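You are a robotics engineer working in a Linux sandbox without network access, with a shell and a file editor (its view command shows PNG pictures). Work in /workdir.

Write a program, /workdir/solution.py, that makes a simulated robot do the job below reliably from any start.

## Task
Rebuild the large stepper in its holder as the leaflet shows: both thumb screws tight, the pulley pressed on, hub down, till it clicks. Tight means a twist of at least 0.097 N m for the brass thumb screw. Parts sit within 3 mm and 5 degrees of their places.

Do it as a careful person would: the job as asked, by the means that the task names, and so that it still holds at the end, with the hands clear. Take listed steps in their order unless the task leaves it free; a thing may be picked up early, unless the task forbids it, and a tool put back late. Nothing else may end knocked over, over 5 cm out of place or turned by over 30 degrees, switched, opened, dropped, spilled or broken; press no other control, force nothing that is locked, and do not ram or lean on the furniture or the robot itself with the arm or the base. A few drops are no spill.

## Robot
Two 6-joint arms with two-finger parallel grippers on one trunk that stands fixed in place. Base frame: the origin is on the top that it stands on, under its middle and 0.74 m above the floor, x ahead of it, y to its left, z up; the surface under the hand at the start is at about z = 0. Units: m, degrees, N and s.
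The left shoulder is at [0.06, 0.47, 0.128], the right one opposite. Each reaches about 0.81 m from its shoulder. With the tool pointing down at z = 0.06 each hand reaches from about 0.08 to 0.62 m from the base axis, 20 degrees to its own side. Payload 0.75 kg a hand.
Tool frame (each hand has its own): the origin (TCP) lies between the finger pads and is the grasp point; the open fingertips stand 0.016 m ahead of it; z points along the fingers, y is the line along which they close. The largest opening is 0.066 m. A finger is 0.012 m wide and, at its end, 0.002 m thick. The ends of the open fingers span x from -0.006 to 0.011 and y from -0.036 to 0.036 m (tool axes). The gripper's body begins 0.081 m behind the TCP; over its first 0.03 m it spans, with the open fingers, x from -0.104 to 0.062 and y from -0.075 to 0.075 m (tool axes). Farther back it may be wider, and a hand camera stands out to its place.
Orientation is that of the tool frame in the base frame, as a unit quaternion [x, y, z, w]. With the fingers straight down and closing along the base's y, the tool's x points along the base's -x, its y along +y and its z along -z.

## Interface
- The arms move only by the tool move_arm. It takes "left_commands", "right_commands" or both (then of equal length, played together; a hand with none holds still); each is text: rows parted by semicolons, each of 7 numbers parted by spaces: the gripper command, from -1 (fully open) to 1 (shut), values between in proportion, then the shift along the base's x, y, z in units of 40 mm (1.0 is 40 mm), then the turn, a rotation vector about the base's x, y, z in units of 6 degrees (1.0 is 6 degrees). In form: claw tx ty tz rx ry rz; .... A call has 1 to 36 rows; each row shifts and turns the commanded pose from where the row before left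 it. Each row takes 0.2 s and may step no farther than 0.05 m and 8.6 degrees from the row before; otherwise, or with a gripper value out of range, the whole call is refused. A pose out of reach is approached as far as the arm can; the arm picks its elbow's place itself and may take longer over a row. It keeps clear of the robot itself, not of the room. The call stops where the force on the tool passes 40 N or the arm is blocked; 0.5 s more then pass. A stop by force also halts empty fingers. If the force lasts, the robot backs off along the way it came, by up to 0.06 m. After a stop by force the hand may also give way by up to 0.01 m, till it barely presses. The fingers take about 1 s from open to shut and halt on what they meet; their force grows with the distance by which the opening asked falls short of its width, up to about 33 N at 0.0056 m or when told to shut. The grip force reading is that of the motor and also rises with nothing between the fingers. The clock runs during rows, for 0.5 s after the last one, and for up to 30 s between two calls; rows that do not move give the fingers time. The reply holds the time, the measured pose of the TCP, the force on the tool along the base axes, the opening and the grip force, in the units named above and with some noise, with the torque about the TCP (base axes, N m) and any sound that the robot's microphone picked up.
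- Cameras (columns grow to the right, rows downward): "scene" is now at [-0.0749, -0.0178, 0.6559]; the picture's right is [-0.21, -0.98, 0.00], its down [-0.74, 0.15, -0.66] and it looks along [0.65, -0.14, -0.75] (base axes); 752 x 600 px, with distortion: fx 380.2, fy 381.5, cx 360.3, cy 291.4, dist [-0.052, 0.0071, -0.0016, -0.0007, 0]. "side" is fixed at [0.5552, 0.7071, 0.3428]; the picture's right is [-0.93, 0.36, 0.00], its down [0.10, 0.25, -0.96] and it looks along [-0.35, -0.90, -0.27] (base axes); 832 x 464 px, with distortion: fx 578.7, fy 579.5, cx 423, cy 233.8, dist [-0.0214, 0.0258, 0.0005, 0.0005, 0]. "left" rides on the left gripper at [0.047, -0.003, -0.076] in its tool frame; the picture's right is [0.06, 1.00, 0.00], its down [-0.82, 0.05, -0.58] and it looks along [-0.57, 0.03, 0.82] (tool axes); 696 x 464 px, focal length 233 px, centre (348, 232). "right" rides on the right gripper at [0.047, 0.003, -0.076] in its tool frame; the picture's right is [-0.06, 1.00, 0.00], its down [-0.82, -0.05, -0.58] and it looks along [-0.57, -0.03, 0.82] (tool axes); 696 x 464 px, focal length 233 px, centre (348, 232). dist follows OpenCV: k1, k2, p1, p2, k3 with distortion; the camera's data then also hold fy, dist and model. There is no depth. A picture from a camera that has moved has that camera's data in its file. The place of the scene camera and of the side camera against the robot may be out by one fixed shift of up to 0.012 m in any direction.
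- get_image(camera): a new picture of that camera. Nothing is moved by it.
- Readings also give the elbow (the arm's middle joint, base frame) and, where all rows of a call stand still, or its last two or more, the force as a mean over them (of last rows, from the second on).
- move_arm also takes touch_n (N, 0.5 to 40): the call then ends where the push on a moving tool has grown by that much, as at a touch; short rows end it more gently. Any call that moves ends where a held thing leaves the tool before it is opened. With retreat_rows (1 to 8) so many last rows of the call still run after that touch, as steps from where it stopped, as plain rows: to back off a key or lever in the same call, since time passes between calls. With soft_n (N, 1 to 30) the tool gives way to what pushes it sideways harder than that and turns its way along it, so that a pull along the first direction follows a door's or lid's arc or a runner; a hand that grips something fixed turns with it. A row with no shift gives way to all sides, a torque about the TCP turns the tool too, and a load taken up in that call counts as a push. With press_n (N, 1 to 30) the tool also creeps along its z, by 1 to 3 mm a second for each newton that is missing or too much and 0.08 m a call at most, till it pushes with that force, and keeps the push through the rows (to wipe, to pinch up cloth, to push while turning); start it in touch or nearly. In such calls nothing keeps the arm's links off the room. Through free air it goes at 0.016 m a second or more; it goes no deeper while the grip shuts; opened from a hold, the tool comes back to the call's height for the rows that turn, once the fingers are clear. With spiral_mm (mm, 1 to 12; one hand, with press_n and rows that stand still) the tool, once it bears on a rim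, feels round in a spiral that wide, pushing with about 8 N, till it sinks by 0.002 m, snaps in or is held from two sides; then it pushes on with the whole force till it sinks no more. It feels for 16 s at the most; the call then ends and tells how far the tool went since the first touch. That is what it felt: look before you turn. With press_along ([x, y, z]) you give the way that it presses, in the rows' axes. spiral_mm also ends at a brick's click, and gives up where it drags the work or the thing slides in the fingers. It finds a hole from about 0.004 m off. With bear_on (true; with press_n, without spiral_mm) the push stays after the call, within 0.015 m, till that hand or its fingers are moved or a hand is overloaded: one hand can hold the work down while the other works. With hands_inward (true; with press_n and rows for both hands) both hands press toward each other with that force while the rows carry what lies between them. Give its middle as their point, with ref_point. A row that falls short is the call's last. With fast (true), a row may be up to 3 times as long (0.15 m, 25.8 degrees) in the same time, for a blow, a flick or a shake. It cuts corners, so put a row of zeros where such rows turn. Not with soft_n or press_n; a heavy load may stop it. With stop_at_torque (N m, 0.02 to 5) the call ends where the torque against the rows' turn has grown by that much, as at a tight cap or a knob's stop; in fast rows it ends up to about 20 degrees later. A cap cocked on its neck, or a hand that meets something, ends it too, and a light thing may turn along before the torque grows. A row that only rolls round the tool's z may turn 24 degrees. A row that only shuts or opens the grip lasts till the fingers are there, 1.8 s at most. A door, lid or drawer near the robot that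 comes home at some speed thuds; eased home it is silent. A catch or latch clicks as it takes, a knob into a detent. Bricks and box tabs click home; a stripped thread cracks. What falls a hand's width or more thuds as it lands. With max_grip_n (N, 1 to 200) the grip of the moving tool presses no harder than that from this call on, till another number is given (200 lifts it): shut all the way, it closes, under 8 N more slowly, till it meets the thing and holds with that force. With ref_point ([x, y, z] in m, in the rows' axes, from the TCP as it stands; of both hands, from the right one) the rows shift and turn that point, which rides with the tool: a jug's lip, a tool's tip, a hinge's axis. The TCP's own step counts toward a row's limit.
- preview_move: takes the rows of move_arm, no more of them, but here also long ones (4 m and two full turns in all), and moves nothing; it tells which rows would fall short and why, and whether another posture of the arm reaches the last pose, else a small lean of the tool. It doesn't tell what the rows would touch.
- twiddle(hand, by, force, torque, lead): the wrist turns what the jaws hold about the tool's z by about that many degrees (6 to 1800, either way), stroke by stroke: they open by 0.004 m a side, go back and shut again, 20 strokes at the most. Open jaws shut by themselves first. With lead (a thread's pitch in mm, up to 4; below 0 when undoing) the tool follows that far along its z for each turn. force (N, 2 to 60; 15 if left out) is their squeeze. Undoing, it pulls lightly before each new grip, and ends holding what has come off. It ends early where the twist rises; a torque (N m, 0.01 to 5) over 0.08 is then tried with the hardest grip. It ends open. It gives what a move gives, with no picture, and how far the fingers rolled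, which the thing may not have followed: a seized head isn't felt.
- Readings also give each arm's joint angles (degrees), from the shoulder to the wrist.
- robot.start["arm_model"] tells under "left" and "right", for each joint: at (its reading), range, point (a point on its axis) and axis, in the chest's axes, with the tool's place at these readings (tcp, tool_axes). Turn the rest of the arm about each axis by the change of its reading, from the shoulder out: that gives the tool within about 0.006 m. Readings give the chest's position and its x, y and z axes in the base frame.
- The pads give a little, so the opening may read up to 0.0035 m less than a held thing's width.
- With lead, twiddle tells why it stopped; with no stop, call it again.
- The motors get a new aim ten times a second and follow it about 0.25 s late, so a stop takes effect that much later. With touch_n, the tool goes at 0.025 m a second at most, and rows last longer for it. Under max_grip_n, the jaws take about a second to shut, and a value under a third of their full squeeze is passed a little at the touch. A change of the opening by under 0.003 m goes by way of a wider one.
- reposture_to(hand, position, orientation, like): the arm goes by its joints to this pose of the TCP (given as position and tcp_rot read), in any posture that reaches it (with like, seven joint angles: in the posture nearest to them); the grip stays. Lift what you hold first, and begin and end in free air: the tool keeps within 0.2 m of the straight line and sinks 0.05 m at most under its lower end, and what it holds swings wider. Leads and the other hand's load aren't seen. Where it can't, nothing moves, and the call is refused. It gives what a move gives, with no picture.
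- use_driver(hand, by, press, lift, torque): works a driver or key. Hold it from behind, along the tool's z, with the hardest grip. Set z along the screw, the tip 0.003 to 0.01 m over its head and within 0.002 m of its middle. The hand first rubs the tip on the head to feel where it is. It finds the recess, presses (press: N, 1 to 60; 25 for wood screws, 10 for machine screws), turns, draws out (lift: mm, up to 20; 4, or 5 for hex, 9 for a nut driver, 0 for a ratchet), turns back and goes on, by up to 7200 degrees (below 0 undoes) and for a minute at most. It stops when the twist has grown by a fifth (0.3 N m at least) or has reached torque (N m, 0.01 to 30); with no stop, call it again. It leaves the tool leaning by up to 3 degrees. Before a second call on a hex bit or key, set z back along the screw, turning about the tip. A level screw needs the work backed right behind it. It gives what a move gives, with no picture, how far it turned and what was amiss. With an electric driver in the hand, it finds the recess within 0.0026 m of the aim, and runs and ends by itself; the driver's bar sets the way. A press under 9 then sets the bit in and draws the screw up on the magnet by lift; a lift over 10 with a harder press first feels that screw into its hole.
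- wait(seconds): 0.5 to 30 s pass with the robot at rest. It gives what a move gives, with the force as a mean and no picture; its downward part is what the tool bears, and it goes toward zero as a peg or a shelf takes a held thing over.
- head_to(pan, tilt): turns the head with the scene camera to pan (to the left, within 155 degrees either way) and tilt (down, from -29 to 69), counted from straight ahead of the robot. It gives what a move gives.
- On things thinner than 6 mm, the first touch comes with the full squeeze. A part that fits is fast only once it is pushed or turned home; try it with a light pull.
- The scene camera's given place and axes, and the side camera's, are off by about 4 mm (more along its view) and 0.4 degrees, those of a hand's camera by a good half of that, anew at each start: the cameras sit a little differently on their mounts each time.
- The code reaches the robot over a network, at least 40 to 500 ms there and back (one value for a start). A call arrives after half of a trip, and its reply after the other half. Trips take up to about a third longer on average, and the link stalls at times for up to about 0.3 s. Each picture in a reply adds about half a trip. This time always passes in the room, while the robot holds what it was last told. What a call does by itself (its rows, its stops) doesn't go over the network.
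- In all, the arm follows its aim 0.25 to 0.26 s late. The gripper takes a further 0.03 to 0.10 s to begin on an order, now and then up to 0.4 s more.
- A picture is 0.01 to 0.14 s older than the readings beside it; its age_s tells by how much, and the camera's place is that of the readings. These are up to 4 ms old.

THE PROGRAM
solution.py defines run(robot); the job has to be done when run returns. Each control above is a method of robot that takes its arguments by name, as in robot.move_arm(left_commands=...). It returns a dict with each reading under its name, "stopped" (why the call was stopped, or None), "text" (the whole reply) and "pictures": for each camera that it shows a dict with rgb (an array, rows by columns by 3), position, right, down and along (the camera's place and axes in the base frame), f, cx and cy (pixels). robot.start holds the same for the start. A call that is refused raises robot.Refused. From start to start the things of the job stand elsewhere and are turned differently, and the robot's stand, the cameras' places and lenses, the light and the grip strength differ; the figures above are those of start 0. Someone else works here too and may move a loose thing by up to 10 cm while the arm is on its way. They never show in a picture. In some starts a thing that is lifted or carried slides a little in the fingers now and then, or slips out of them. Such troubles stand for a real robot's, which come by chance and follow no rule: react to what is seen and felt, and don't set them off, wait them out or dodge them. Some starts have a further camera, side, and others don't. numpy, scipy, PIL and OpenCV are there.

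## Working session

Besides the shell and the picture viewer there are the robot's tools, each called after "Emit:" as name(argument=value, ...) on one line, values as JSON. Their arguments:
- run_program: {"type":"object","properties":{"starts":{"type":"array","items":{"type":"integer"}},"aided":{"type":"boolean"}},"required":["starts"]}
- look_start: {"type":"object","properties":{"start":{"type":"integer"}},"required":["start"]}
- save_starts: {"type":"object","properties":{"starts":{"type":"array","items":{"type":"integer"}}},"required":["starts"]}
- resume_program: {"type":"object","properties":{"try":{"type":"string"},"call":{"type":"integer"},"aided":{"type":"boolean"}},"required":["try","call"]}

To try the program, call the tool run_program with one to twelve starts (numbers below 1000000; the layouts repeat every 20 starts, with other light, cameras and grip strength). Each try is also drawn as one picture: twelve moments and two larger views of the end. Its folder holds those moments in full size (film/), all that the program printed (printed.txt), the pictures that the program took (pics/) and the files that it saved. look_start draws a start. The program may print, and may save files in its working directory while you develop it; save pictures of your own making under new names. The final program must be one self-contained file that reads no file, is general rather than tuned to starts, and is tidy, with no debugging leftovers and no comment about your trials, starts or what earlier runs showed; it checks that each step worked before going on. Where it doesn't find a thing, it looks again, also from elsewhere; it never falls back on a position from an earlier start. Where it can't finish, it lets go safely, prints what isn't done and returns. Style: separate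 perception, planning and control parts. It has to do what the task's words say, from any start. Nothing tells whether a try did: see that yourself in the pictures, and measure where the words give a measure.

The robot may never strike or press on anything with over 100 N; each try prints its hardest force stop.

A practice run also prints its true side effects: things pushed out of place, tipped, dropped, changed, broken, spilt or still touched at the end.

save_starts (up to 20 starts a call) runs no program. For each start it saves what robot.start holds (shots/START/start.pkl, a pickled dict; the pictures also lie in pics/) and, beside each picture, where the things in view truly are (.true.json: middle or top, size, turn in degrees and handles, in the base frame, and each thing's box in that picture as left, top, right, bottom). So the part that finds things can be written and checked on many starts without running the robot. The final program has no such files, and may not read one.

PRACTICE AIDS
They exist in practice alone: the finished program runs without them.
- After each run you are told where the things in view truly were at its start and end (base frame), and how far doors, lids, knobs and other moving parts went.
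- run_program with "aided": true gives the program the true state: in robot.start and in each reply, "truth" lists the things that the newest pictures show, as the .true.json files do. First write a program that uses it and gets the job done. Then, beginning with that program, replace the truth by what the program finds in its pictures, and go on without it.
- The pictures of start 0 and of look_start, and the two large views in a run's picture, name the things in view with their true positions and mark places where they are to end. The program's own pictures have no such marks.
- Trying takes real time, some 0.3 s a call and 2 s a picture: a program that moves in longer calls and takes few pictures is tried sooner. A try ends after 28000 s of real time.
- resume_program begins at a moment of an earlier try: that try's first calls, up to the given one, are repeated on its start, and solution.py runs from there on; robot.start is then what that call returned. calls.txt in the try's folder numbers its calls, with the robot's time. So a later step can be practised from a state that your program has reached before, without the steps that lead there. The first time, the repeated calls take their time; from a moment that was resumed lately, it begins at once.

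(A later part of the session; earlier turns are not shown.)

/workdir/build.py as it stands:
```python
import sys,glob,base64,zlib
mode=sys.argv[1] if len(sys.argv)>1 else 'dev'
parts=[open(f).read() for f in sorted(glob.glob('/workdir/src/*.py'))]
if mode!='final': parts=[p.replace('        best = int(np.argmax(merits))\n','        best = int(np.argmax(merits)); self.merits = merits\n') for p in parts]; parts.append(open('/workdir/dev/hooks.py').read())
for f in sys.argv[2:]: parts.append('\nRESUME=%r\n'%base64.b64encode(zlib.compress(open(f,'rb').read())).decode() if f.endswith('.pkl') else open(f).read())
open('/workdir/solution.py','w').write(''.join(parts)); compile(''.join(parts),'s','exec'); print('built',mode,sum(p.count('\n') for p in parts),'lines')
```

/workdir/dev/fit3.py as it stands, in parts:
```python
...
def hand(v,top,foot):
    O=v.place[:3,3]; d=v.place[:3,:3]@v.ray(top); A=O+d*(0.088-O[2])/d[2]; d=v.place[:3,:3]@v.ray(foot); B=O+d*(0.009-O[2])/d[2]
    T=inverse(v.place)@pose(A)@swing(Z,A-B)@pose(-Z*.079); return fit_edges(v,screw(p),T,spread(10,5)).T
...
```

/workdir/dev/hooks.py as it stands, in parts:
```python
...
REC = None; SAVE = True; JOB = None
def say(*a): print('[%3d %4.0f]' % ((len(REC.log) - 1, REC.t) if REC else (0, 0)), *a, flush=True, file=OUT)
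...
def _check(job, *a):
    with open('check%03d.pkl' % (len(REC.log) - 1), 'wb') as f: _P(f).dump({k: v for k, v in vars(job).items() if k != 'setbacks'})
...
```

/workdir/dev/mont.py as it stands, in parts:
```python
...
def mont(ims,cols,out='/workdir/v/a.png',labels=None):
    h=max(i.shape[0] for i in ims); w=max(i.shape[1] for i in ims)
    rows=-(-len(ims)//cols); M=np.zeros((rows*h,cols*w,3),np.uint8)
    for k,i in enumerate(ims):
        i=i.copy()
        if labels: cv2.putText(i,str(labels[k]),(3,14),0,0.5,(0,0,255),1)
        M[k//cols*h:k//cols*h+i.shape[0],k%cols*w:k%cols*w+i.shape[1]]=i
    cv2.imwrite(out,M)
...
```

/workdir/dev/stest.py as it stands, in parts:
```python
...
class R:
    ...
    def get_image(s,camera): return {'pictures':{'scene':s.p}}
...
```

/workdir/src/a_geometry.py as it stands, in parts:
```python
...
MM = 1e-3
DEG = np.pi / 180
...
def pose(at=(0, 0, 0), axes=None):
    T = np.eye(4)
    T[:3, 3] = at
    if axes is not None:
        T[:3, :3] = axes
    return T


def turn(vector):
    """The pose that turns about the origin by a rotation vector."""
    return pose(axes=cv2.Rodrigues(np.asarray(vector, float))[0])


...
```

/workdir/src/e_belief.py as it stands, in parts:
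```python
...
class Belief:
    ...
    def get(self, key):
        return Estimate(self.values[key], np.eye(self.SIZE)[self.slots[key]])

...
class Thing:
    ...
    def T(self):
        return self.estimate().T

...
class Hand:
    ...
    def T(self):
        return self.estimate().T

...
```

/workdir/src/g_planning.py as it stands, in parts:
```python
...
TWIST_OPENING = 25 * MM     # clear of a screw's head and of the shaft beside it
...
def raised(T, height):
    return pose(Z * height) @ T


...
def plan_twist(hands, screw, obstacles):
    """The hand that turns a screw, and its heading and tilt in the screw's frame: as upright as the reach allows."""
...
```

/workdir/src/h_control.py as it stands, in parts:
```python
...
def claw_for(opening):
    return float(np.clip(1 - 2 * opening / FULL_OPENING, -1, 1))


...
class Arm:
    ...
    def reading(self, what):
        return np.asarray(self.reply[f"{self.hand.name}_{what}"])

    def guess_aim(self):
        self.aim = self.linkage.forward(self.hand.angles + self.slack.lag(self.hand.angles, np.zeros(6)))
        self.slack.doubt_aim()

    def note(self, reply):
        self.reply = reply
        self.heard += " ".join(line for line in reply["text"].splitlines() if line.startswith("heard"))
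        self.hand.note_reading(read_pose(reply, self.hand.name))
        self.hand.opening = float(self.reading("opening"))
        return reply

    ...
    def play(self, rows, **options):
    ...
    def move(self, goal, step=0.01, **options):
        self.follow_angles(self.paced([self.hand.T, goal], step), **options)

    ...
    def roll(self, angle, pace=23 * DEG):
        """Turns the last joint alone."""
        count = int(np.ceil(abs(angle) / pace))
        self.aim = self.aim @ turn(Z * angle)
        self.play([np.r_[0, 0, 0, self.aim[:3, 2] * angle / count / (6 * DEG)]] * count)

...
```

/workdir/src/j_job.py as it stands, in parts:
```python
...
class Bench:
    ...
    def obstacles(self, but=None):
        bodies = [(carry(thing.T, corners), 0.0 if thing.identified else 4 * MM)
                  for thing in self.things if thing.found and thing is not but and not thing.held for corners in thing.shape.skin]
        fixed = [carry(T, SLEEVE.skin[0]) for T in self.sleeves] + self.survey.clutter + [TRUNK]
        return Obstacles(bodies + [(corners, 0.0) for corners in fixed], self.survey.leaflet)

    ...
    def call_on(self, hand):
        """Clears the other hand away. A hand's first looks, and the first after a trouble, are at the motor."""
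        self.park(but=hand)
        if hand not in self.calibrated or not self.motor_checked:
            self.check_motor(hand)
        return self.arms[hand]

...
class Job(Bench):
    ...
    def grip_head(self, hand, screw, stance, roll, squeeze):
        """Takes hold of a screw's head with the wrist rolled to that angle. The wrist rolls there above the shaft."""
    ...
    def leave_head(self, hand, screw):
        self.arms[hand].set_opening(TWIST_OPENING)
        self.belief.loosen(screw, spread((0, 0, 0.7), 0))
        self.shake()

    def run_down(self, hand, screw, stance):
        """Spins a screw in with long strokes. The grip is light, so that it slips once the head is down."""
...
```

```bash
cd /workdir && ls runs/019_start417/film runs/019_start417/im* | head -60; cat dev/mont.py; python - <<'E'
import sys; sys.path.insert(0,'dev')
from mont import *
import cv2
ims=[cv2.imread('runs/019_start417/'+f) for f in ('im025_scene.png','im027_left.png','im034_left.png','im036_left.png')]
ims[0]=cv2.resize(ims[0][100:400,150:600],(696,464))
mont(ims,2,'v/a.png')
E
```

```text
runs/019_start417/im000_left.png
runs/019_start417/im000_right.png
runs/019_start417/im000_scene.png
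runs/019_start417/im000_side.png
runs/019_start417/im004_scene.png
runs/019_start417/im006_left.png
runs/019_start417/im008_left.png
runs/019_start417/im010_left.png
runs/019_start417/im012_left.png
runs/019_start417/im014_left.png
runs/019_start417/im016_left.png
runs/019_start417/im018_left.png
runs/019_start417/im021_left.png
runs/019_start417/im025_scene.png
runs/019_start417/im027_left.png
runs/019_start417/im032_scene.png
runs/019_start417/im034_left.png
runs/019_start417/im036_left.png
runs/019_start417/im038_left.png
runs/019_start417/im040_left.png
runs/019_start417/im043_scene.png
runs/019_start417/im044_scene.png
runs/019_start417/im046_scene.png
runs/019_start417/im048_scene.png
runs/019_start417/im050_left.png
runs/019_start417/im053_right.png
runs/019_start417/im056_left.png
runs/019_start417/im058_left.png
runs/019_start417/im060_left.png
runs/019_start417/im062_left.png
runs/019_start417/im066_scene.png
runs/019_start417/im068_left.png
runs/019_start417/im070_left.png
runs/019_start417/im072_left.png
runs/019_start417/im075_scene.png
runs/019_start417/im077_left.png
runs/019_start417/im079_left.png
runs/019_start417/im081_left.png
runs/019_start417/im083_left.png

runs/019_start417/film:
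00_0s.png
01_17s.png
02_42s.png
03_57s.png
04_78s.png
05_95s.png
06_117s.png
07_134s.png
08_160s.png
09_201s.png
10_235s.png
11_269s.png
import cv2,numpy as np
def mont(ims,cols,out='/workdir/v/a.png',labels=None):
    h=max(i.shape[0] for i in ims); w=max(i.shape[1] for i in ims)
    rows=-(-len(ims)//cols); M=np.zeros((rows*h,cols*w,3),np.uint8)
    for k,i in enumerate(ims):
        i=i.copy()
        if labels: cv2.putText(i,str(labels[k]),(3,14),0,0.5,(0,0,255),1)
        M[k//cols*h:k//cols*h+i.shape[0],k%cols*w:k%cols*w+i.shape[1]]=i
    cv2.imwrite(out,M)
def crop(im,u,v,r,z):
    M=np.array([[z,0,z*(r-u)],[0,z,z*(r-v)]],float)
    return cv2.warpAffine(im,M,(int(2*r*z),int(2*r*z)),flags=cv2.INTER_CUBIC)
```

View /workdir/v/a.png

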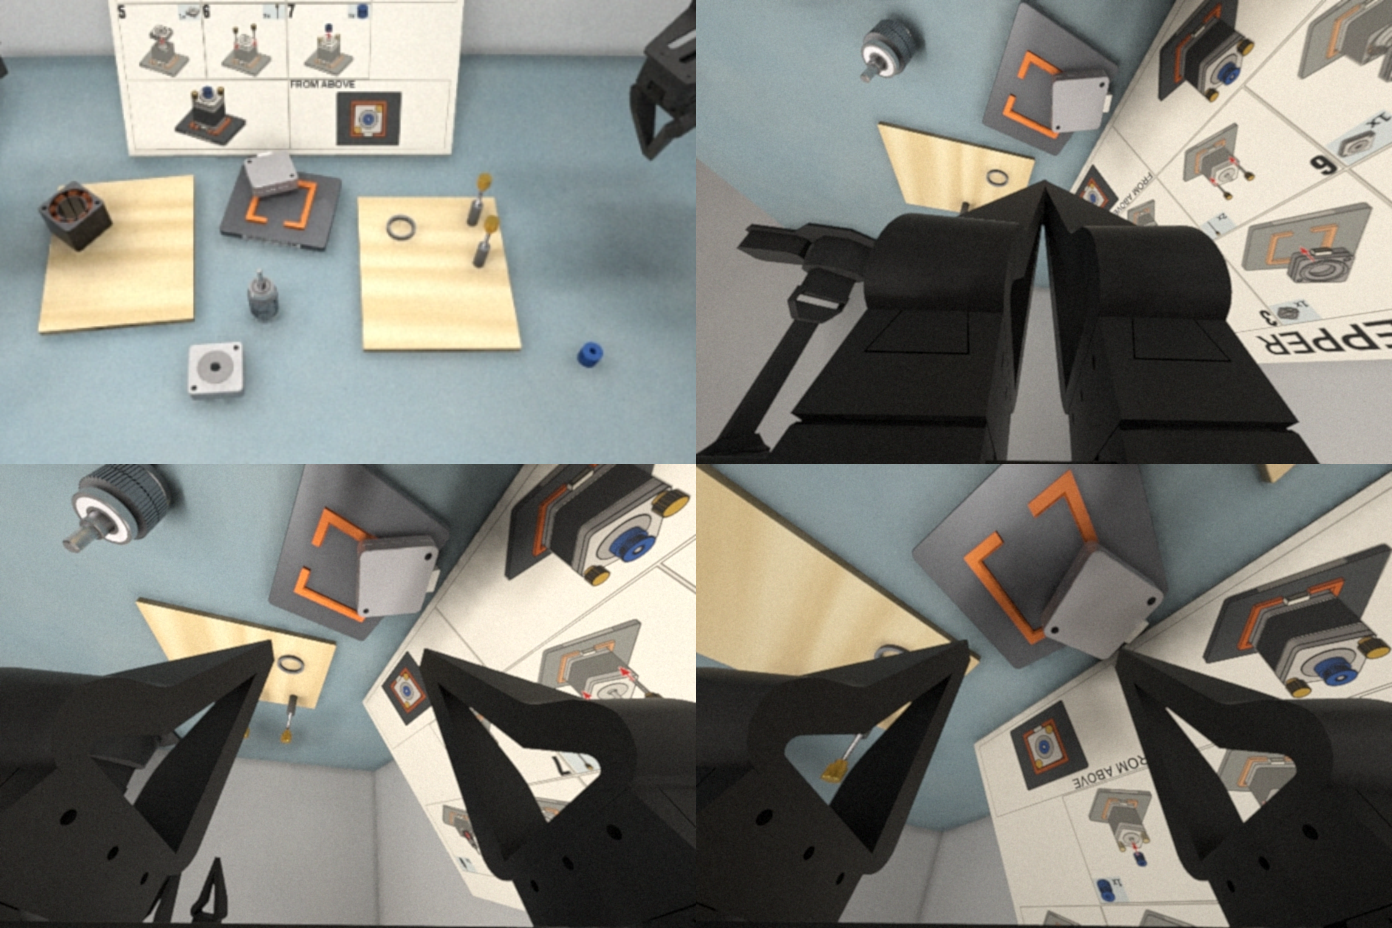

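```bash
cd /workdir && ls runs | tail -32; grep -h " X " runs/018_*/trace.txt | cut -c1-400; grep -n "ROLL\|FIRM" runs/019_start413/trace.txt | cut -c1-200 | sed -n 15,75p
```

```text
015_start219
016_start300
016_start303
016_start307
016_start311
016_start314
016_start317
017_start301
017_start302
017_start304
017_start305
017_start306
017_start308
017_start309
017_start310
017_start312
017_start313
017_start314
017_start319
018_start306
019_start400
019_start403
019_start405
019_start407
019_start409
019_start410
019_start411
019_start413
019_start415
019_start416
019_start417
019_start418
[ 70  368] X down -55.0 free 0.080
[111  393] X 5 5 grip 23.0 0.11@-56.0 0.11@-58.0 0.13@-62.0 0.19@-66.0 0.18@-69.0 0.19@-72.0 0.19@-75.0 0.15@-75.0 0.07@-76.0 0.12@-76.0 0.09@-76.0 0.14@-76.0 0.20@-77.0 0.16@-77.0 0.12@-78.0 0.11@-78.0 end -77.0
[134  406] X 5 5 grip 23.3 0.05@-77.0 0.12@-77.0 0.17@-78.0 0.17@-78.0 0.14@-79.0 0.06@-79.0 0.04@-79.0 0.08@-79.0 end -79.0
[145  414] X 20 5 grip 23.0 0.11@-80.0 0.14@-81.0 0.10@-81.0 end -81.0
[156  422] X 20 5 grip 23.1 0.14@-81.0 0.19@-82.0 0.14@-82.0 end -82.0
[175  439] X 20 5 grip 23.0 0.11@-82.0 0.18@-83.0 0.02@-83.0 end -82.0
[188  448] X 20 5 grip 22.7 0.20@-83.0 0.16@-84.0 0.07@-84.0 end -84.0
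[199  455] X 20 20 grip 22.9 0.15@-84.0 0.14@-85.0 0.12@-85.0 end -85.0
[212  463] X 20 20 grip 22.6 0.20@-85.0 0.15@-85.0 0.12@-85.0 end -85.0
[241  482] X -5 5 grip 22.9 -0.30@-83.0 -0.29@-83.0 -0.10@-83.0 -0.16@-82.0 -0.14@-82.0 -0.09@-82.0 -0.22@-82.0 -0.22@-82.0 -0.11@-82.0 -0.07@-82.0 end -82.0
591:[250  373] ROLL -319 twist -0.080 lag [-0.19 -1.83 -0.48 -0.06 -0.26 -0.32] pos [288.1  33.2 133.8] open 25.0 grip 0.1 F [ 1.1 -0.8 -2.8]
608:[260  384] ROLL 300 twist 0.061 lag [-0.01 -1.21 -0.2  -0.11 -0.39  1.12] pos [290.4  34.8 109.9] open 13.8 grip 9.3 F [ 1.2 -2.6  0.3]
609:[261  385] ROLL 20 twist 0.069 lag [-0.   -1.15 -0.37 -0.05 -0.17  0.58] pos [289.8  34.5 109.5] open 13.8 grip 9.4 F [-2.9  1.9  0.3]
612:[264  392] ROLL -320 twist -0.048 lag [-0.16 -1.62 -0.55 -0.1   0.05 -0.18] pos [289.7  32.7 136.9] open 25.0 grip 0.0 F [ 1.7 -1.2 -0.8]
625:[272  401] ROLL 300 twist 0.030 lag [-0.02 -1.6  -0.4   0.14  0.06  0.87] pos [289.2  33.6 111.5] open 14.1 grip 8.6 F [ 1.8 -5.7  0.2]
626:[273  402] ROLL 20 twist 0.172 lag [-0.   -1.6  -0.41  0.07  0.05  0.75] pos [289.   33.4 111.5] open 13.8 grip 9.9 F [ 2.9 -5.4  0. ]
629:[276  409] ROLL -319 twist -0.020 lag [-0.17 -1.88 -0.7  -0.06 -0.1  -0.65] pos [287.6  33.9 135.4] open 25.0 grip 0.0 F [ 1.8 -3.7 -2.8]
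638:[282  414] ROLL 20 twist 0.139 lag [-0.29 -0.61  0.26 -0.29 -0.16  0.74] pos [290.1  36.2 108. ] open 13.4 grip 24.2 F [ 2.1 -3.3  4.9]
639:[283  416] ROLL 20 twist 0.240 lag [-0.45 -0.62  0.23 -0.07  0.15  0.59] pos [290.8  36.  107.7] open 13.4 grip 23.8 F [ 1.1 -1.   3.6]
640:[284  417] ROLL 20 twist 0.138 lag [-0.48 -0.66  0.37 -0.26  0.1   0.58] pos [291.7  36.4 108. ] open 13.4 grip 24.2 F [ 1.2 -0.2  2.7]
641:[285  418] FIRM [0.152, 0.051] free 0.087 height -0.8 tilt 0
646:[289  422] ROLL 20 twist 0.191 lag [-0.15 -0.63 -0.56 -0.27 -0.05  0.92] pos [292.9  34.4 108.9] open 13.8 grip 24.2 F [-4.   6.1  1.2]
647:[290  424] ROLL 20 twist 0.208 lag [-0.18 -0.67 -0.55  0.04  0.26  0.55] pos [292.8  33.4 108.6] open 13.4 grip 23.6 F [-2.9  3.2  0.1]
648:[291  425] ROLL 20 twist 0.150 lag [-0.01 -0.68 -0.53  0.06  0.23  0.77] pos [291.7  33.  108.5] open 13.4 grip 24.4 F [-2.6  3.1  0.8]
649:[292  426] FIRM [0.121, 0.062] free 0.087 height -0.7 tilt 0
654:[296  430] ROLL 20 twist 0.189 lag [-0.22 -0.69 -0.69  0.18 -0.16  0.96] pos [292.1  31.1 107.6] open 13.8 grip 23.6 F [-5.8  8.4  0.2]
655:[297  431] ROLL 20 twist 0.218 lag [ 0.02 -0.75 -0.59  0.05 -0.12  0.73] pos [291.3  30.  107.6] open 13.4 grip 23.7 F [-4.6  4.8 -0.6]
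656:[298  433] ROLL 20 twist 0.072 lag [ 0.05 -0.77 -0.58  0.38 -0.2   0.47] pos [290.4  29.5 107.5] open 13.4 grip 23.9 F [-1.  -0.9  2.5]
657:[299  434] FIRM [0.13, -0.015] free 0.087 height -0.4 tilt 0
660:[301  438] ROLL -182 twist -0.050 lag [-0.14 -1.62 -0.81 -0.16  0.42 -0.1 ] pos [291.4  25.9 133.6] open 24.6 grip 0.1 F [ 3.4 -4.8 -1.7]
669:[307  444] ROLL 20 twist 0.170 lag [-0.32 -0.48 -0.16 -0.36  0.06  0.72] pos [290.4  37.7 106.8] open 13.4 grip 24.0 F [-0.7  2.9  2.2]
670:[308  445] ROLL 20 twist 0.169 lag [-0.58 -0.52 -0.07 -0.38  0.08  0.59] pos [292.3  38.6 106.9] open 13.4 grip 23.8 F [0.3 2.7 1. ]
671:[309  446] ROLL 20 twist 0.168 lag [-0.62 -0.42 -0.25 -0.42  0.57  0.66] pos [293.   38.3 106.9] open 13.4 grip 23.9 F [ 2.7 -3.3  2.2]
672:[310  447] FIRM [0.082, 0.081] free 0.087 height -0.7 tilt 0
681:[316  453] ROLL 20 twist 0.210 lag [-0.18 -0.75 -0.39  0.04  0.1   0.63] pos [292.5  34.3 105.8] open 13.4 grip 24.6 F [-4.1  6.1  0.1]
682:[317  454] ROLL 20 twist 0.162 lag [-0.06 -0.7  -0.44  0.15  0.3   0.68] pos [291.5  33.6 106. ] open 13.4 grip 24.1 F [-0.4  0.5  0.7]
683:[318  456] ROLL 20 twist 0.173 lag [ 0.06 -0.66 -0.51  0.2   0.33  0.5 ] pos [290.6  33.5 106. ] open 13.4 grip 24.1 F [-0.3 -1.7  2.3]
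684:[319  457] FIRM [0.074, 0.085] free 0.087 height -0.7 tilt 0
689:[323  460] ROLL 20 twist 0.229 lag [-0.11 -0.72 -0.66  0.1  -0.17  0.75] pos [292.3  31.1 107.5] open 13.4 grip 24.4 F [-3.1  4.  -0.1]
690:[324  462] ROLL 20 twist 0.199 lag [ 0.01 -0.78 -0.57  0.25 -0.19  0.61] pos [291.4  30.2 107.4] open 13.4 grip 24.0 F [-4.9  3.8  0. ]
691:[325  463] ROLL 20 twist 0.149 lag [ 0.19 -0.79 -0.54  0.2  -0.42  0.65] pos [290.2  30.1 107.5] open 13.8 grip 24.0 F [-3.7  6.3  0.5]
692:[326  464] FIRM [0.112, 0.061] free 0.087 height -0.5 tilt 0
695:[328  468] ROLL -181 twist -0.021 lag [-0.19 -1.93 -0.52  0.15 -0.28 -0.79] pos [290.2  26.1 132.3] open 24.6 grip 0.0 F [-1.2  2.5 -3.9]
704:[334  474] ROLL 20 twist 0.180 lag [-0.34 -0.58 -0.19 -0.1   0.19  0.3 ] pos [290.   37.  105.8] open 13.4 grip 24.0 F [-0.3  2.6  1.4]
705:[335  475] ROLL 20 twist 0.120 lag [-0.51 -0.48 -0.32 -0.25  0.4   0.6 ] pos [291.5  38.  106. ] open 13.4 grip 23.9 F [-0.9  3.9  0. ]
706:[336  477] ROLL 20 twist 0.119 lag [-0.64 -0.52 -0.17 -0.22  0.46  0.54] pos [292.6  38.1 106.4] open 13.8 grip 23.5 F [ 0.5 -0.1  0.3]
707:[337  478] FIRM [0.033, 0.031] free 0.087 height -0.9 tilt 0
712:[341  482] ROLL 20 twist 0.200 lag [-0.2  -0.59 -0.69 -0.02  0.08  0.4 ] pos [291.9  34.2 108.3] open 13.4 grip 24.1 F [-0.1  1.2  1.6]
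713:[342  484] ROLL 20 twist 0.129 lag [-0.19 -0.71 -0.51  0.09  0.22  0.01] pos [292.2  33.3 108.2] open 13.4 grip 24.0 F [-1.4  1.9 -1. ]
714:[343  485] ROLL 20 twist 0.147 lag [-0.06 -0.7  -0.53  0.16  0.27  0.28] pos [291.3  32.9 108.2] open 13.8 grip 23.7 F [-3.1  4.  -1. ]
715:[344  486] FIRM [0.041, 0.06] free 0.087 height -1.0 tilt 0
731:[353  503] ROLL 300 twist 0.077 lag [ 0.1  -0.51 -0.23  0.31  0.12  0.55] pos [327.2  80.  110. ] open 13.8 grip 8.9 F [-4.8  4.  -0.2]
732:[354  504] ROLL 20 twist 0.069 lag [ 0.18 -0.6  -0.1  -0.05 -0.05  0.43] pos [327.3  80.1 109.9] open 13.8 grip 8.8 F [-0.4 -1.4  4.1]
735:[357  511] ROLL -320 twist -0.021 lag [-0.03 -1.57 -0.56 -0.17 -0.16 -0.81] pos [327.3  79.3 136.2] open 25.0 grip 0.0 F [-0.5  2.3 -2.5]
744:[363  519] ROLL 300 twist 0.071 lag [ 0.16 -0.58 -0.04  0.07  0.12  0.52] pos [327.5  79.9 110.9] open 14.1 grip 9.0 F [ 0.7 -2.6  3.6]
745:[364  520] ROLL 20 twist 0.031 lag [ 0.12 -0.65  0.08  0.03 -0.07  0.05] pos [327.5  80.  110.9] open 14.1 grip 9.3 F [ 2.7 -3.9  7.4]
748:[367  526] ROLL -319 twist -0.021 lag [-0.07 -1.7  -0.68  0.01 -0.2  -1.11] pos [326.6  79.7 135.4] open 25.0 grip 0.0 F [-0.4  0.2 -3.1]
757:[373  534] ROLL 300 twist 0.100 lag [ 0.08 -0.76  0.03  0.15 -0.02  0.53] pos [327.2  80.2 109.3] open 14.1 grip 8.3 F [ 2.8 -5.5  1. ]
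758:[374  536] ROLL 20 twist 0.089 lag [ 0.11 -0.71 -0.07 -0.06  0.08  0.22] pos [327.3  80.3 109.2] open 14.1 grip 8.3 F [-3.   2.4 -0.5]
761:[377  542] ROLL -320 twist -0.060 lag [-0.08 -1.69 -0.75 -0.04 -0.03 -0.89] pos [326.4  80.5 134.2] open 25.0 grip 0.0 F [ 0.1 -0.1 -3. ]
770:[383  550] ROLL 300 twist 0.060 lag [ 0.16 -0.47 -0.27  0.11  0.38  0.44] pos [327.1  80.1 109.5] open 14.1 grip 8.4 F [ 1.4 -1.8  2.6]
771:[384  552] ROLL 20 twist 0.070 lag [ 0.2  -0.5  -0.24 -0.14  0.23  0.42] pos [327.1  80.4 109.5] open 14.1 grip 8.4 F [-3.9  3.9 -0.2]
774:[387  558] ROLL -319 twist -0.060 lag [-0.13 -1.71 -0.53 -0.02 -0.09 -0.6 ] pos [327.3  79.5 135.4] open 25.0 grip 0.0 F [ 0.6 -0.4 -2.8]
783:[393  566] ROLL 300 twist 0.070 lag [ 0.29 -0.56 -0.06  0.07  0.09  0.46] pos [326.7  79.8 109.2] open 13.8 grip 9.2 F [-1.1 -1.4  2.7]
784:[394  567] ROLL 20 twist 0.100 lag [ 0.21 -0.64  0.02  0.01 -0.16  0.25] pos [326.9  80.4 109. ] open 13.8 grip 8.7 F [-2.4  0.7  0.1]
787:[397  574] ROLL -320 twist -0.081 lag [-0.11 -1.73 -0.41 -0.17  0.17 -0.78] pos [328.3  78.4 135.6] open 25.0 grip 0.0 F [ 5.3 -7.6  0.6]
796:[403  582] ROLL 300 twist 0.071 lag [ 0.08 -0.52 -0.07  0.29  0.1   0.25] pos [327.4  80.1 108.3] open 14.1 grip 8.2 F [-0.5 -2.6  0.8]
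797:[404  584] ROLL 20 twist 0.080 lag [ 0.06 -0.58  0.01  0.2  -0.01  0.21] pos [327.6  80.1 108.2] open 14.1 grip 8.6 F [-0.5 -0.7  2.3]
800:[407  590] ROLL -320 twist -0.080 lag [-0.09 -1.67 -0.36 -0.1  -0.41 -0.63] pos [327.3  79.4 135.2] open 25.0 grip 0.0 F [ 0.1 -0.5 -1.4]
809:[413  598] ROLL 300 twist 0.080 lag [ 0.14 -0.55 -0.17  0.19  0.3   0.5 ] pos [326.9  79.8 106.4] open 14.1 grip 10.0 F [-1.5  0.9  0.2]
810:[414  600] ROLL 20 twist 0.129 lag [ 0.09 -0.6  -0.17  0.09  0.13  0.22] pos [326.8  80.4 106. ] open 14.1 grip 9.5 F [-1.6  1.2  2.1]
```

```bash
cd /workdir && cat > dev/x_prep.py <<'E'

def _yaw(job, screw):
    r = job.robot.get_image(camera='scene'); p = screw.T[:2, 3]
    s = [t for t in r.get('truth', []) if t['name'] == 'brass thumb screw']
    return min(s, key=lambda t: np.linalg.norm(np.array(t['centre'][:2]) - p))['yaw'] if s else None
def _exp(job):
    for k, screw in enumerate(job.screws):
        _, hand, *stance = plan_twist(job.hands, screw, job.obstacles(but=screw)); arm = job.call_on(hand)
        job.run_down(hand, screw, stance)
        say('X down', _yaw(job, screw), 'free', job.free_twists[hand])
        arm.move(raised(hand.T, 0.03), 0.008)
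    _check(job); print('checkpoint', len(REC.log) - 1)
Job.run = _exp
E
python build.py dev dev/x_prep.py runs/019_start413/check195.pkl; grep -n "^19[3-7]" runs/019_start413/calls.txt | cut -c1-150; sed -n 195,199p runs/019_start413/calls.txt | cut -c1-150
```

```text
built dev 2379 lines
193:193 277.5 s move_arm
194:194 279.5 s move_arm
195:195 279.6 s get_image
196:196 284.2 s move_arm
197:197 289.9 s move_arm
195 279.6 s get_image
196 284.2 s move_arm
197 289.9 s move_arm
198 290.0 s get_image
199 291.5 s move_arm
```

Emit:
resume_program(try="019_start413", call=195, aided=true)

```text
start 413: the program ran to its end; ended at 520 s after 148 calls; force stops 0; side effects: none; picture: runs/020_start413/film.png
truly, at the start (base frame, m): motor holder middle [0.308, 0.057, 0.009], turned -175.0 degrees; rear end cap middle [0.379, 0.171, 0.018], turned -105.0 degrees; wound stator middle [0.431, 0.308, 0.027], turned -6.0 degrees; toothed rotor middle [0.492, 0.213, 0.043], turned -121.0 degrees; front end cap middle [0.394, -0.275, 0.01], turned -42.0 degrees; brass thumb screw middle [0.42, -0.182, 0.049], turned -90.0 degrees; brass thumb screw middle [0.36, -0.182, 0.049], turned -90.0 degrees; blue belt pulley middle [0.141, 0.083, 0.009], turned 26.0 degrees; large stepper parts board middle [0.355, -0.13, 0.022], turned -90.0 degrees; large stepper parts board middle [0.337, 0.225, 0.005], turned -92.0 degrees; large stepper leaflet middle [0.63, 0.05, 0.133], turned -90.0 degrees
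truly, at the end (base frame, m): motor holder middle [0.308, 0.058, 0.009], turned -175.0 degrees; rear end cap middle [0.307, 0.061, 0.021], turned -175.0 degrees; wound stator middle [0.308, 0.058, 0.048], turned 5.0 degrees; toothed rotor middle [0.308, 0.058, 0.064], turned -145.0 degrees; front end cap middle [0.308, 0.058, 0.076], turned 5.0 degrees; brass thumb screw middle [0.327, 0.081, 0.061], turned -108.0 degrees; brass thumb screw middle [0.288, 0.034, 0.062], turned -118.0 degrees; blue belt pulley middle [0.141, 0.083, 0.009], turned 26.0 degrees; large stepper parts board middle [0.337, 0.225, 0.005], turned -92.0 degrees; large stepper parts board middle [0.354, -0.13, 0.022], turned -90.0 degrees; large stepper leaflet middle [0.63, 0.05, 0.133], turned -90.0 degrees
checkpoint 148
END left 3 twists [] calls 149 robot 520 s real 435 s cpu 8 s
```

```bash
cd /workdir; grep -h " X " runs/020_start413/trace.txt | cut -c1-300; ls runs/020_start413/*.pkl; head -3 runs/020_start413/calls.txt; tail -3 runs/020_start413/calls.txt
```

```text
[ 74  397] X down -118.0 free [0.060323967169455844, 0.07001123965538249, 0.11074517830387903, 0.1197217152099148, 0.10105727499697734, 0.06006875284324167, 0.08012905042185346]
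[147  518] X down -108.0 free [0.060323967169455844, 0.07001123965538249, 0.11074517830387903, 0.1197217152099148, 0.10105727499697734, 0.06006875284324167, 0.08012905042185346, 0.09017207536185028, 0.09997823587156464, 0.05996946938084449, 0.08935375842931377, 0.06991383803275097, 0.020029597440480
runs/020_start413/check148.pkl
runs/020_start413/log.pkl
1 3.3 s move_arm
2 6.4 s move_arm
3 7.6 s head_to
341 518.1 s move_arm
342 518.2 s get_image
343 520.3 s move_arm
```

```bash
cd /workdir && cat > dev/x_lib.py <<'E'

def _yaw(job, screw):
    r = job.robot.get_image(camera='scene'); p = screw.T[:2, 3]
    s = [t for t in r.get('truth', []) if t['name'] == 'brass thumb screw']
    return min(s, key=lambda t: np.linalg.norm(np.array(t['centre'][:2]) - p))['yaw'] if s else None
def _txt(r): return [l for l in r['text'].split('\n') if not l.startswith(('t:', 'left_', 'right_', 'chest', 'head', 'truth'))]
def _tw(arm): return -float(arm.reading("wrist_torque") @ arm.hand.T[:3, 2])
class _S:
    def __init__(s, job, screw):
        s.job, s.screw = job, screw
        _, s.hand, *s.stance = plan_twist(job.hands, screw, job.obstacles(but=screw)); s.arm = job.call_on(s.hand)
        say('X screw', _yaw(job, screw))
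    def grip(s, aside=3.0, squeeze=200, need=60, low=69):
        global twist_grip
        old = twist_grip
        def new(h, t, r, a):
            g = old(h, t, r, aside); g.T = pose(Z * (low - 69) * MM) @ g.T; g.touch = g.touch + Z * (low - 69) * MM; return g
        twist_grip = new
        try: s.job.grip_head(s.hand, s.screw, s.stance, s.hand.angles[5] if s.hand.angles[5] < (100 - need) * DEG else -s.job.STROKE / 2, squeeze)
        finally: twist_grip = old
    def end(s, *what):
        s.job.leave_head(s.hand, s.screw); say('X', *what, '->', _yaw(s.job, s.screw))
    def twiddle(s, tq, by=40):
        s.grip(0.5)
        r = s.arm.note(s.job.robot.twiddle(hand=s.hand.name, by=by, force=60, torque=tq)); s.arm.guess_aim(); s.arm.claw = claw_for(TWIST_OPENING)
        s.end('twiddle', tq, r['stopped'], _txt(r))
    def rolls(s, n, angle, pace, aside=3.0, low=69, **opt):
        s.grip(aside, need=n * angle, low=low); out = []
        for _ in range(n):
            c = int(np.ceil(angle / pace)); s.arm.aim = s.arm.aim @ turn(Z * angle * DEG)
            try: s.arm.play([np.r_[0, 0, 0, s.arm.aim[:3, 2] * angle / c / 6]] * c, **opt)
            except Trouble as t: out.append(str(t)); break
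            out.append('%.2f/%.0f' % (_tw(s.arm), np.linalg.norm(s.arm.reading('contact_force')[:2])))
        s.end('rolls', n, angle, pace, 'aside', aside, 'low', low, opt, out)
    def done(s): s.arm.move(raised(s.hand.T, 0.03), 0.008)
E
cat > dev/x.py <<'E'
def _exp(job):
    s = _S(job, job.screws[1])
    s.twiddle(0.1); s.twiddle(0.13); s.twiddle(0.2); s.twiddle(0.3)
    for _ in range(3): s.rolls(3, 20, 5)
    s.done()
    s = _S(job, job.screws[0])
    for _ in range(4): s.rolls(3, 20, 5)
    s.twiddle(0.1); s.twiddle(0.13); s.twiddle(0.3)
    s.done()
Job.run = _exp
E
python build.py dev dev/x_lib.py dev/x.py runs/020_start413/check148.pkl
```

```text
built dev 2411 lines
```

Emit:
resume_program(try="020_start413", call=343, aided=true)

```text
start 413: the program ran to its end; ended at 748 s after 124 calls; force stops 0; side effects: none; picture: runs/021_start413/film.png
truly, at the start (base frame, m): motor holder middle [0.308, 0.057, 0.009], turned -175.0 degrees; rear end cap middle [0.379, 0.171, 0.018], turned -105.0 degrees; wound stator middle [0.431, 0.308, 0.027], turned -6.0 degrees; toothed rotor middle [0.492, 0.213, 0.043], turned -121.0 degrees; front end cap middle [0.394, -0.275, 0.01], turned -42.0 degrees; brass thumb screw middle [0.42, -0.182, 0.049], turned -90.0 degrees; brass thumb screw middle [0.36, -0.182, 0.049], turned -90.0 degrees; blue belt pulley middle [0.141, 0.083, 0.009], turned 26.0 degrees; large stepper parts board middle [0.355, -0.13, 0.022], turned -90.0 degrees; large stepper parts board middle [0.337, 0.225, 0.005], turned -92.0 degrees; large stepper leaflet middle [0.63, 0.05, 0.133], turned -90.0 degrees
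truly, at the end (base frame, m): motor holder middle [0.308, 0.058, 0.009], turned -175.0 degrees; rear end cap middle [0.307, 0.06, 0.025], turned -175.0 degrees; wound stator middle [0.308, 0.053, 0.051], turned 5.0 degrees; toothed rotor middle [0.308, 0.051, 0.066], turned -147.0 degrees; front end cap middle [0.308, 0.05, 0.078], turned 5.0 degrees; brass thumb screw middle [0.328, 0.075, 0.067], turned -128.0 degrees; brass thumb screw middle [0.289, 0.029, 0.062], turned 128.0 degrees; blue belt pulley middle [0.141, 0.083, 0.009], turned 26.0 degrees; large stepper parts board middle [0.354, -0.13, 0.022], turned -90.0 degrees; large stepper parts board middle [0.337, 0.225, 0.005], turned -92.0 degrees; large stepper leaflet middle [0.63, 0.05, 0.133], turned -90.0 degrees
76, in align_grip
    self.align(hand, lambda: hand.T @ inverse(grip.T) @ touch, lambda: raised(thing.T @ touch, above),
    ~~~~~~~~~~^^^^^^^^^^^^^^^^^^^^^^^^^^^^^^^^^^^^^^^^^^^^^^^^^^^^^^^^^^^^^^^^^^^^^^^^^^^^^^^^^^^^^^^^
               [thing, *watched], across, along)
               ^^^^^^^^^^^^^^^^^^^^^^^^^^^^^^^^^
  File "solution.py", line 1869, in align
    self.watch(hand, watched)
    ~~~~~~~~~~^^^^^^^^^^^^^^^
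  File "solution.py", line 1802, in watch
    raise Trouble(f"the {things[0].kind.name} isn't where it should be")
<run_path>.Trouble: the thumb screw isn't where it should be

END left 3 twists [] calls 125 robot 748 s real 532 s cpu 7 s
```

```bash
cd /workdir && grep -h " X " runs/021_start413/trace.txt | cut -c1-600
```

```text
[  1  520] X screw -108.0
[ 16  563] X twiddle 0.1 the twist at the wrist rose to the torque asked for ['fingers rolled: 20.0', 'strokes: 2', 'stopped: the twist at the wrist rose to the torque asked for'] -> -112.0
[ 22  590] X twiddle 0.13 the twist at the wrist rose to the torque asked for ['fingers rolled: 20.0', 'strokes: 2', 'stopped: the twist at the wrist rose to the torque asked for'] -> -123.0
[ 32  610] X twiddle 0.2 the twist at the wrist rose to the torque asked for ['fingers rolled: 29.0', 'strokes: 2', 'stopped: the twist at the wrist rose to the torque asked for'] -> -124.0
[ 38  620] X twiddle 0.3 None ['fingers rolled: 40.0', 'strokes: 1'] -> -125.0
[ 50  631] X rolls 3 20 5 aside 3.0 low 69 {} ['0.21/5', '0.15/3', '0.16/3'] -> -127.0
[ 58  639] X rolls 3 20 5 aside 3.0 low 69 {} ['0.20/7', '0.12/6', '0.17/8'] -> -128.0
[ 72  654] X rolls 3 20 5 aside 3.0 low 69 {} ['0.23/2', '0.26/4', '0.19/2'] -> -128.0
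[ 74  656] X screw -118.0
[ 86  669] X rolls 3 20 5 aside 3.0 low 69 {} ['0.07/1', '0.08/3', '0.06/5'] -> -177.0
[ 94  677] X rolls 3 20 5 aside 3.0 low 69 {} ['0.16/5', '0.20/8', '0.19/6'] -> 143.0
[102  685] X rolls 3 20 5 aside 3.0 low 69 {} ['0.19/4', '0.16/6', '0.14/6'] -> 130.0
[114  699] X rolls 3 20 5 aside 3.0 low 69 {} ['0.22/2', '0.14/2', '0.17/2'] -> 128.0
[120  744] X twiddle 0.1 the grip shut on nothing ['fingers rolled: 16.0', 'strokes: 1', 'stopped: the grip shut on nothing'] -> 128.0
```

```bash
cd /workdir && cat > dev/x.py <<'E'
def _steps(s, n, angle, aside):
    s.grip(aside, need=n * angle); out = []
    for _ in range(n):
        s.arm.roll(angle * DEG); out.append('%.2f/%.1f@%.0f' % (_tw(s.arm), s.hand.opening * 1e3, _yaw(s.job, s.screw)))
    s.end('steps', angle, 'aside', aside, ' '.join(out))
def _exp(job):
    s = _S(job, job.screws[0])
    _steps(s, 12, 5, 1.5); _steps(s, 14, 5, 1.5); _steps(s, 20, 4, 1.5)
    s.done()
Job.run = _exp
E
python build.py dev dev/x_lib.py dev/x.py runs/020_start413/check148.pkl
```

```text
built dev 2411 lines
```

Emit:
resume_program(try="020_start413", call=343, aided=true)

```text
start 413: the program ran to its end; ended at 607 s after 122 calls; force stops 0; side effects: none; picture: runs/022_start413/film.png
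truly, at the start (base frame, m): motor holder middle [0.308, 0.057, 0.009], turned -175.0 degrees; rear end cap middle [0.379, 0.171, 0.018], turned -105.0 degrees; wound stator middle [0.431, 0.308, 0.027], turned -6.0 degrees; toothed rotor middle [0.492, 0.213, 0.043], turned -121.0 degrees; front end cap middle [0.394, -0.275, 0.01], turned -42.0 degrees; brass thumb screw middle [0.42, -0.182, 0.049], turned -90.0 degrees; brass thumb screw middle [0.36, -0.182, 0.049], turned -90.0 degrees; blue belt pulley middle [0.141, 0.083, 0.009], turned 26.0 degrees; large stepper parts board middle [0.355, -0.13, 0.022], turned -90.0 degrees; large stepper parts board middle [0.337, 0.225, 0.005], turned -92.0 degrees; large stepper leaflet middle [0.63, 0.05, 0.133], turned -90.0 degrees
truly, at the end (base frame, m): motor holder middle [0.308, 0.058, 0.009], turned -175.0 degrees; rear end cap middle [0.308, 0.061, 0.021], turned -176.0 degrees; wound stator middle [0.308, 0.057, 0.048], turned 4.0 degrees; toothed rotor middle [0.308, 0.057, 0.064], turned -146.0 degrees; front end cap middle [0.308, 0.057, 0.076], turned 4.0 degrees; brass thumb screw middle [0.328, 0.081, 0.061], turned -109.0 degrees; brass thumb screw middle [0.288, 0.034, 0.061], turned 123.0 degrees; blue belt pulley middle [0.141, 0.083, 0.009], turned 26.0 degrees; large stepper parts board middle [0.354, -0.13, 0.022], turned -90.0 degrees; large stepper parts board middle [0.337, 0.225, 0.005], turned -92.0 degrees; large stepper leaflet middle [0.63, 0.05, 0.133], turned -90.0 degrees; orange t-shirt middle [0.353, 0.592, 0.048], its own corners (two of the hem, then the upper outer ends) [[0.447, 0.601, 0.008], [0.343, 0.573, 0.006], [0.434, 0.721, 0.016], [0.422, 0.533, 0.005]], the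 middle of its top edge [0.243, 0.625, 0.009], 12% lying open; white laundry basket middle [0.455, 0.615, 0.043], turned -90.0 degrees; green t-shirt middle [0.561, 0.621, 0.05], its own corners (two of the hem, then the upper outer ends) [[0.463, 0.664, 0.006], [0.495, 0.645, 0.005], [0.464, 0.581, 0.034], [0.465, 0.596, 0.008]], the middle of its top edge [0.62, 0.6, 0.082], 13% lying open
END left 3 twists [] calls 123 robot 607 s real 302 s cpu 5 s
```

```bash
cd /workdir && grep -h " X " runs/022_start413/trace.txt | cut -c1-600
```

```text
[  2  528] X screw -118.0
[ 35  551] X steps 5 aside 1.5 0.05/13.4@-122 0.10/13.4@-127 0.12/13.4@-132 0.11/13.8@-137 0.12/13.8@-142 0.09/13.8@-147 0.09/13.8@-152 0.12/13.8@-157 0.09/13.8@-162 0.12/13.8@-167 0.08/13.8@-172 0.11/13.8@-177 -> -177.0
[ 74  578] X steps 5 aside 1.5 0.14/13.4@178 0.10/13.4@173 0.12/13.4@168 0.15/13.4@163 0.18/13.4@158 0.18/13.4@153 0.18/13.4@148 0.26/13.4@144 0.21/13.4@139 0.22/13.4@135 0.27/13.4@131 0.23/13.4@128 0.18/13.8@128 0.22/13.8@127 -> 127.0
[121  604] X steps 4 aside 1.5 0.14/13.8@127 0.11/13.4@127 0.18/13.4@127 0.20/13.4@127 0.28/13.4@126 0.22/13.4@126 0.22/13.8@125 0.23/13.8@125 0.16/13.8@125 0.16/13.4@125 0.19/13.4@125 0.21/13.4@124 0.23/13.4@124 0.24/13.4@124 0.19/13.8@123 0.18/13.8@123 0.14/13.4@123 0.12/13.4@123 0.15/13.4@123 0.23/13.4@123 -> 123.0
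```

```bash
cd /workdir && grep "ROLL" runs/022_start413/trace.txt | tail -36 | cut -c1-170
```

```text
[ 32  549] ROLL 5 twist 0.109 lag [ 0.23 -1.91 -0.28  0.43 -0.22  0.33] pos [291.9  31.8 108. ] open 13.8 grip 23.7 F [-0.6 -2.3 -0.4]
[ 37  555] ROLL -221 twist -0.052 lag [-0.08 -1.11 -0.65  0.07 -0.04 -0.72] pos [291.7  33.8 129.5] open 24.6 grip 0.0 F [-4.  -7.8 -3.1]
[ 45  562] ROLL 5 twist 0.136 lag [ 0.07 -0.9  -0.96  0.17  0.27  0.55] pos [288.1  31.5 108.6] open 13.4 grip 24.2 F [ -5.2 -11.6  -0.1]
[ 47  563] ROLL 5 twist 0.104 lag [ 0.05 -1.03 -0.73  0.13  0.06  0.42] pos [288.   31.6 108.6] open 13.4 grip 23.9 F [ -6.  -11.5   0.1]
[ 49  564] ROLL 5 twist 0.120 lag [-0.04 -1.06 -0.67  0.32  0.01  0.31] pos [287.9  31.5 108.6] open 13.4 grip 24.5 F [ -5.  -10.9  -1.1]
[ 51  565] ROLL 5 twist 0.145 lag [-0.03 -1.12 -0.62  0.21  0.17  0.59] pos [288.   32.2 108.4] open 13.4 grip 24.4 F [-3.9 -9.2  0.4]
[ 53  566] ROLL 5 twist 0.176 lag [-0.06 -1.14 -0.55  0.24  0.12  0.41] pos [288.   32.1 108.5] open 13.4 grip 23.8 F [-1.1 -0.7 -0.4]
[ 55  567] ROLL 5 twist 0.182 lag [-0.05 -1.08 -0.69  0.21  0.28  0.54] pos [288.   32.1 108.4] open 13.4 grip 24.2 F [-1.7 -3.3  0.1]
[ 57  568] ROLL 5 twist 0.175 lag [-0.08 -1.12 -0.59  0.24  0.23  0.43] pos [288.   32.1 108.5] open 13.4 grip 23.3 F [1.2 3.2 1.5]
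[ 59  569] ROLL 5 twist 0.255 lag [-0.05 -1.08 -0.66  0.11  0.31  0.65] pos [287.9  32.1 108.5] open 13.4 grip 23.5 F [1.6 0.2 0.3]
[ 61  570] ROLL 5 twist 0.207 lag [-0.08 -1.14 -0.5   0.14  0.21  0.79] pos [287.8  32.3 108.8] open 13.4 grip 24.0 F [ 0.3  1.  -0.2]
[ 63  571] ROLL 5 twist 0.217 lag [-0.05 -1.07 -0.63  0.02  0.35  0.55] pos [287.7  32.2 108.8] open 13.4 grip 24.1 F [-1.6 -3.9 -0.6]
[ 65  572] ROLL 5 twist 0.266 lag [-0.07 -1.11 -0.56  0.04  0.34  0.95] pos [287.7  32.3 108.8] open 13.4 grip 24.3 F [-1.6 -3.6 -0.1]
[ 67  574] ROLL 5 twist 0.235 lag [-0.11 -1.17 -0.44  0.11  0.2   0.82] pos [287.5  32.2 108.9] open 13.4 grip 24.2 F [-1.8 -4.8 -0.4]
[ 69  575] ROLL 5 twist 0.178 lag [-0.08 -1.12 -0.53  0.11  0.39  0.4 ] pos [287.9  32.2 108.9] open 13.8 grip 23.6 F [-2.2 -6.5 -0.3]
[ 71  576] ROLL 5 twist 0.222 lag [-0.08 -1.25 -0.26  0.15  0.17  0.74] pos [288.1  32.2 109. ] open 13.8 grip 24.2 F [-0.4  1.1  0.2]
[ 80  583] ROLL 4 twist 0.143 lag [ 0.06 -0.82 -0.73  0.2   0.11  0.62] pos [288.2  33.2 109.1] open 13.8 grip 24.0 F [ -5.8 -12.8   0.4]
[ 82  584] ROLL 4 twist 0.112 lag [ 0.09 -0.85 -0.66  0.07  0.08  0.62] pos [288.1  33.3 109.2] open 13.4 grip 23.8 F [-2.1 -4.1 -0.4]
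[ 84  585] ROLL 4 twist 0.178 lag [ 0.07 -0.86 -0.65  0.17  0.13  0.65] pos [288.4  33.3 109.2] open 13.4 grip 24.3 F [1.3 2.7 3.8]
[ 86  586] ROLL 4 twist 0.201 lag [ 0.06 -0.86 -0.63  0.17  0.15  0.61] pos [288.3  33.4 109.3] open 13.4 grip 23.4 F [-0.8 -4.2 -0.4]
[ 88  587] ROLL 4 twist 0.279 lag [ 0.05 -1.   -0.38  0.16 -0.04  0.68] pos [288.3  33.5 109.3] open 13.4 grip 24.2 F [2.4 3.5 4. ]
[ 90  588] ROLL 4 twist 0.219 lag [ 0.09 -0.92 -0.54  0.02  0.2   0.98] pos [288.3  33.7 109.3] open 13.4 grip 23.8 F [0.6 1.3 0.7]
[ 92  589] ROLL 4 twist 0.221 lag [ 0.05 -1.05 -0.3   0.14  0.03  0.47] pos [288.3  33.8 109.3] open 13.8 grip 24.3 F [0.9 3.4 6.5]
[ 94  590] ROLL 4 twist 0.230 lag [ 0.04 -1.02 -0.34  0.23 -0.03  0.82] pos [288.4  33.4 109.4] open 13.8 grip 24.0 F [ -4.3 -10.7  -0.7]
[ 96  591] ROLL 4 twist 0.159 lag [ 0.07 -1.   -0.38  0.12  0.06  0.45] pos [288.3  33.5 109.3] open 13.8 grip 24.1 F [-4.1 -9.9  0.3]
[ 98  592] ROLL 4 twist 0.160 lag [ 0.04 -1.07 -0.27  0.21 -0.04  0.34] pos [288.3  33.4 109.3] open 13.4 grip 23.9 F [ -4.8 -10.2   0.9]
[100  594] ROLL 4 twist 0.190 lag [ 0.09 -1.08 -0.25  0.18 -0.11  0.58] pos [288.5  33.1 109.3] open 13.4 grip 24.5 F [-3.2 -9.3  0.5]
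[102  595] ROLL 4 twist 0.210 lag [ 0.14 -1.06 -0.31  0.16  0.    0.77] pos [288.8  33.  109.2] open 13.4 grip 24.0 F [-2.5 -6.2  0.1]
[104  596] ROLL 4 twist 0.227 lag [ 0.13 -0.96 -0.5   0.18  0.28  0.75] pos [288.8  33.3 109.2] open 13.4 grip 24.4 F [-1.7 -5.2 -0.1]
[106  597] ROLL 4 twist 0.239 lag [ 0.14 -1.02 -0.38  0.23  0.04  0.77] pos [288.9  32.7 109.2] open 13.4 grip 24.5 F [-2.2 -8.7  0.2]
[108  598] ROLL 4 twist 0.190 lag [ 0.2  -1.09 -0.25  0.08 -0.01  0.69] pos [289.   32.9 109.2] open 13.8 grip 24.0 F [-1.8 -6.8  0. ]
[110  599] ROLL 4 twist 0.180 lag [ 0.18 -1.   -0.44  0.19  0.13  0.62] pos [289.   32.7 109.1] open 13.8 grip 23.8 F [-2.6 -8.7  0.7]
[112  600] ROLL 4 twist 0.140 lag [ 0.19 -1.01 -0.42  0.2   0.22  0.49] pos [289.1  32.9 109.1] open 13.4 grip 24.3 F [-3.1 -7.2 -0.2]
[114  601] ROLL 4 twist 0.119 lag [ 0.17 -1.11 -0.25  0.32 -0.07  0.41] pos [289.1  32.4 109. ] open 13.4 grip 23.5 F [-2.9 -7.3  0.4]
[116  602] ROLL 4 twist 0.148 lag [ 0.25 -1.03 -0.33  0.16 -0.03  0.58] pos [289.1  32.2 109.4] open 13.4 grip 24.3 F [-3.5 -8.   0.6]
[118  603] ROLL 4 twist 0.232 lag [ 0.24 -1.02 -0.33  0.16  0.06  0.75] pos [289.2  32.5 109.5] open 13.4 grip 24.3 F [2.3 3.2 3.8]
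```

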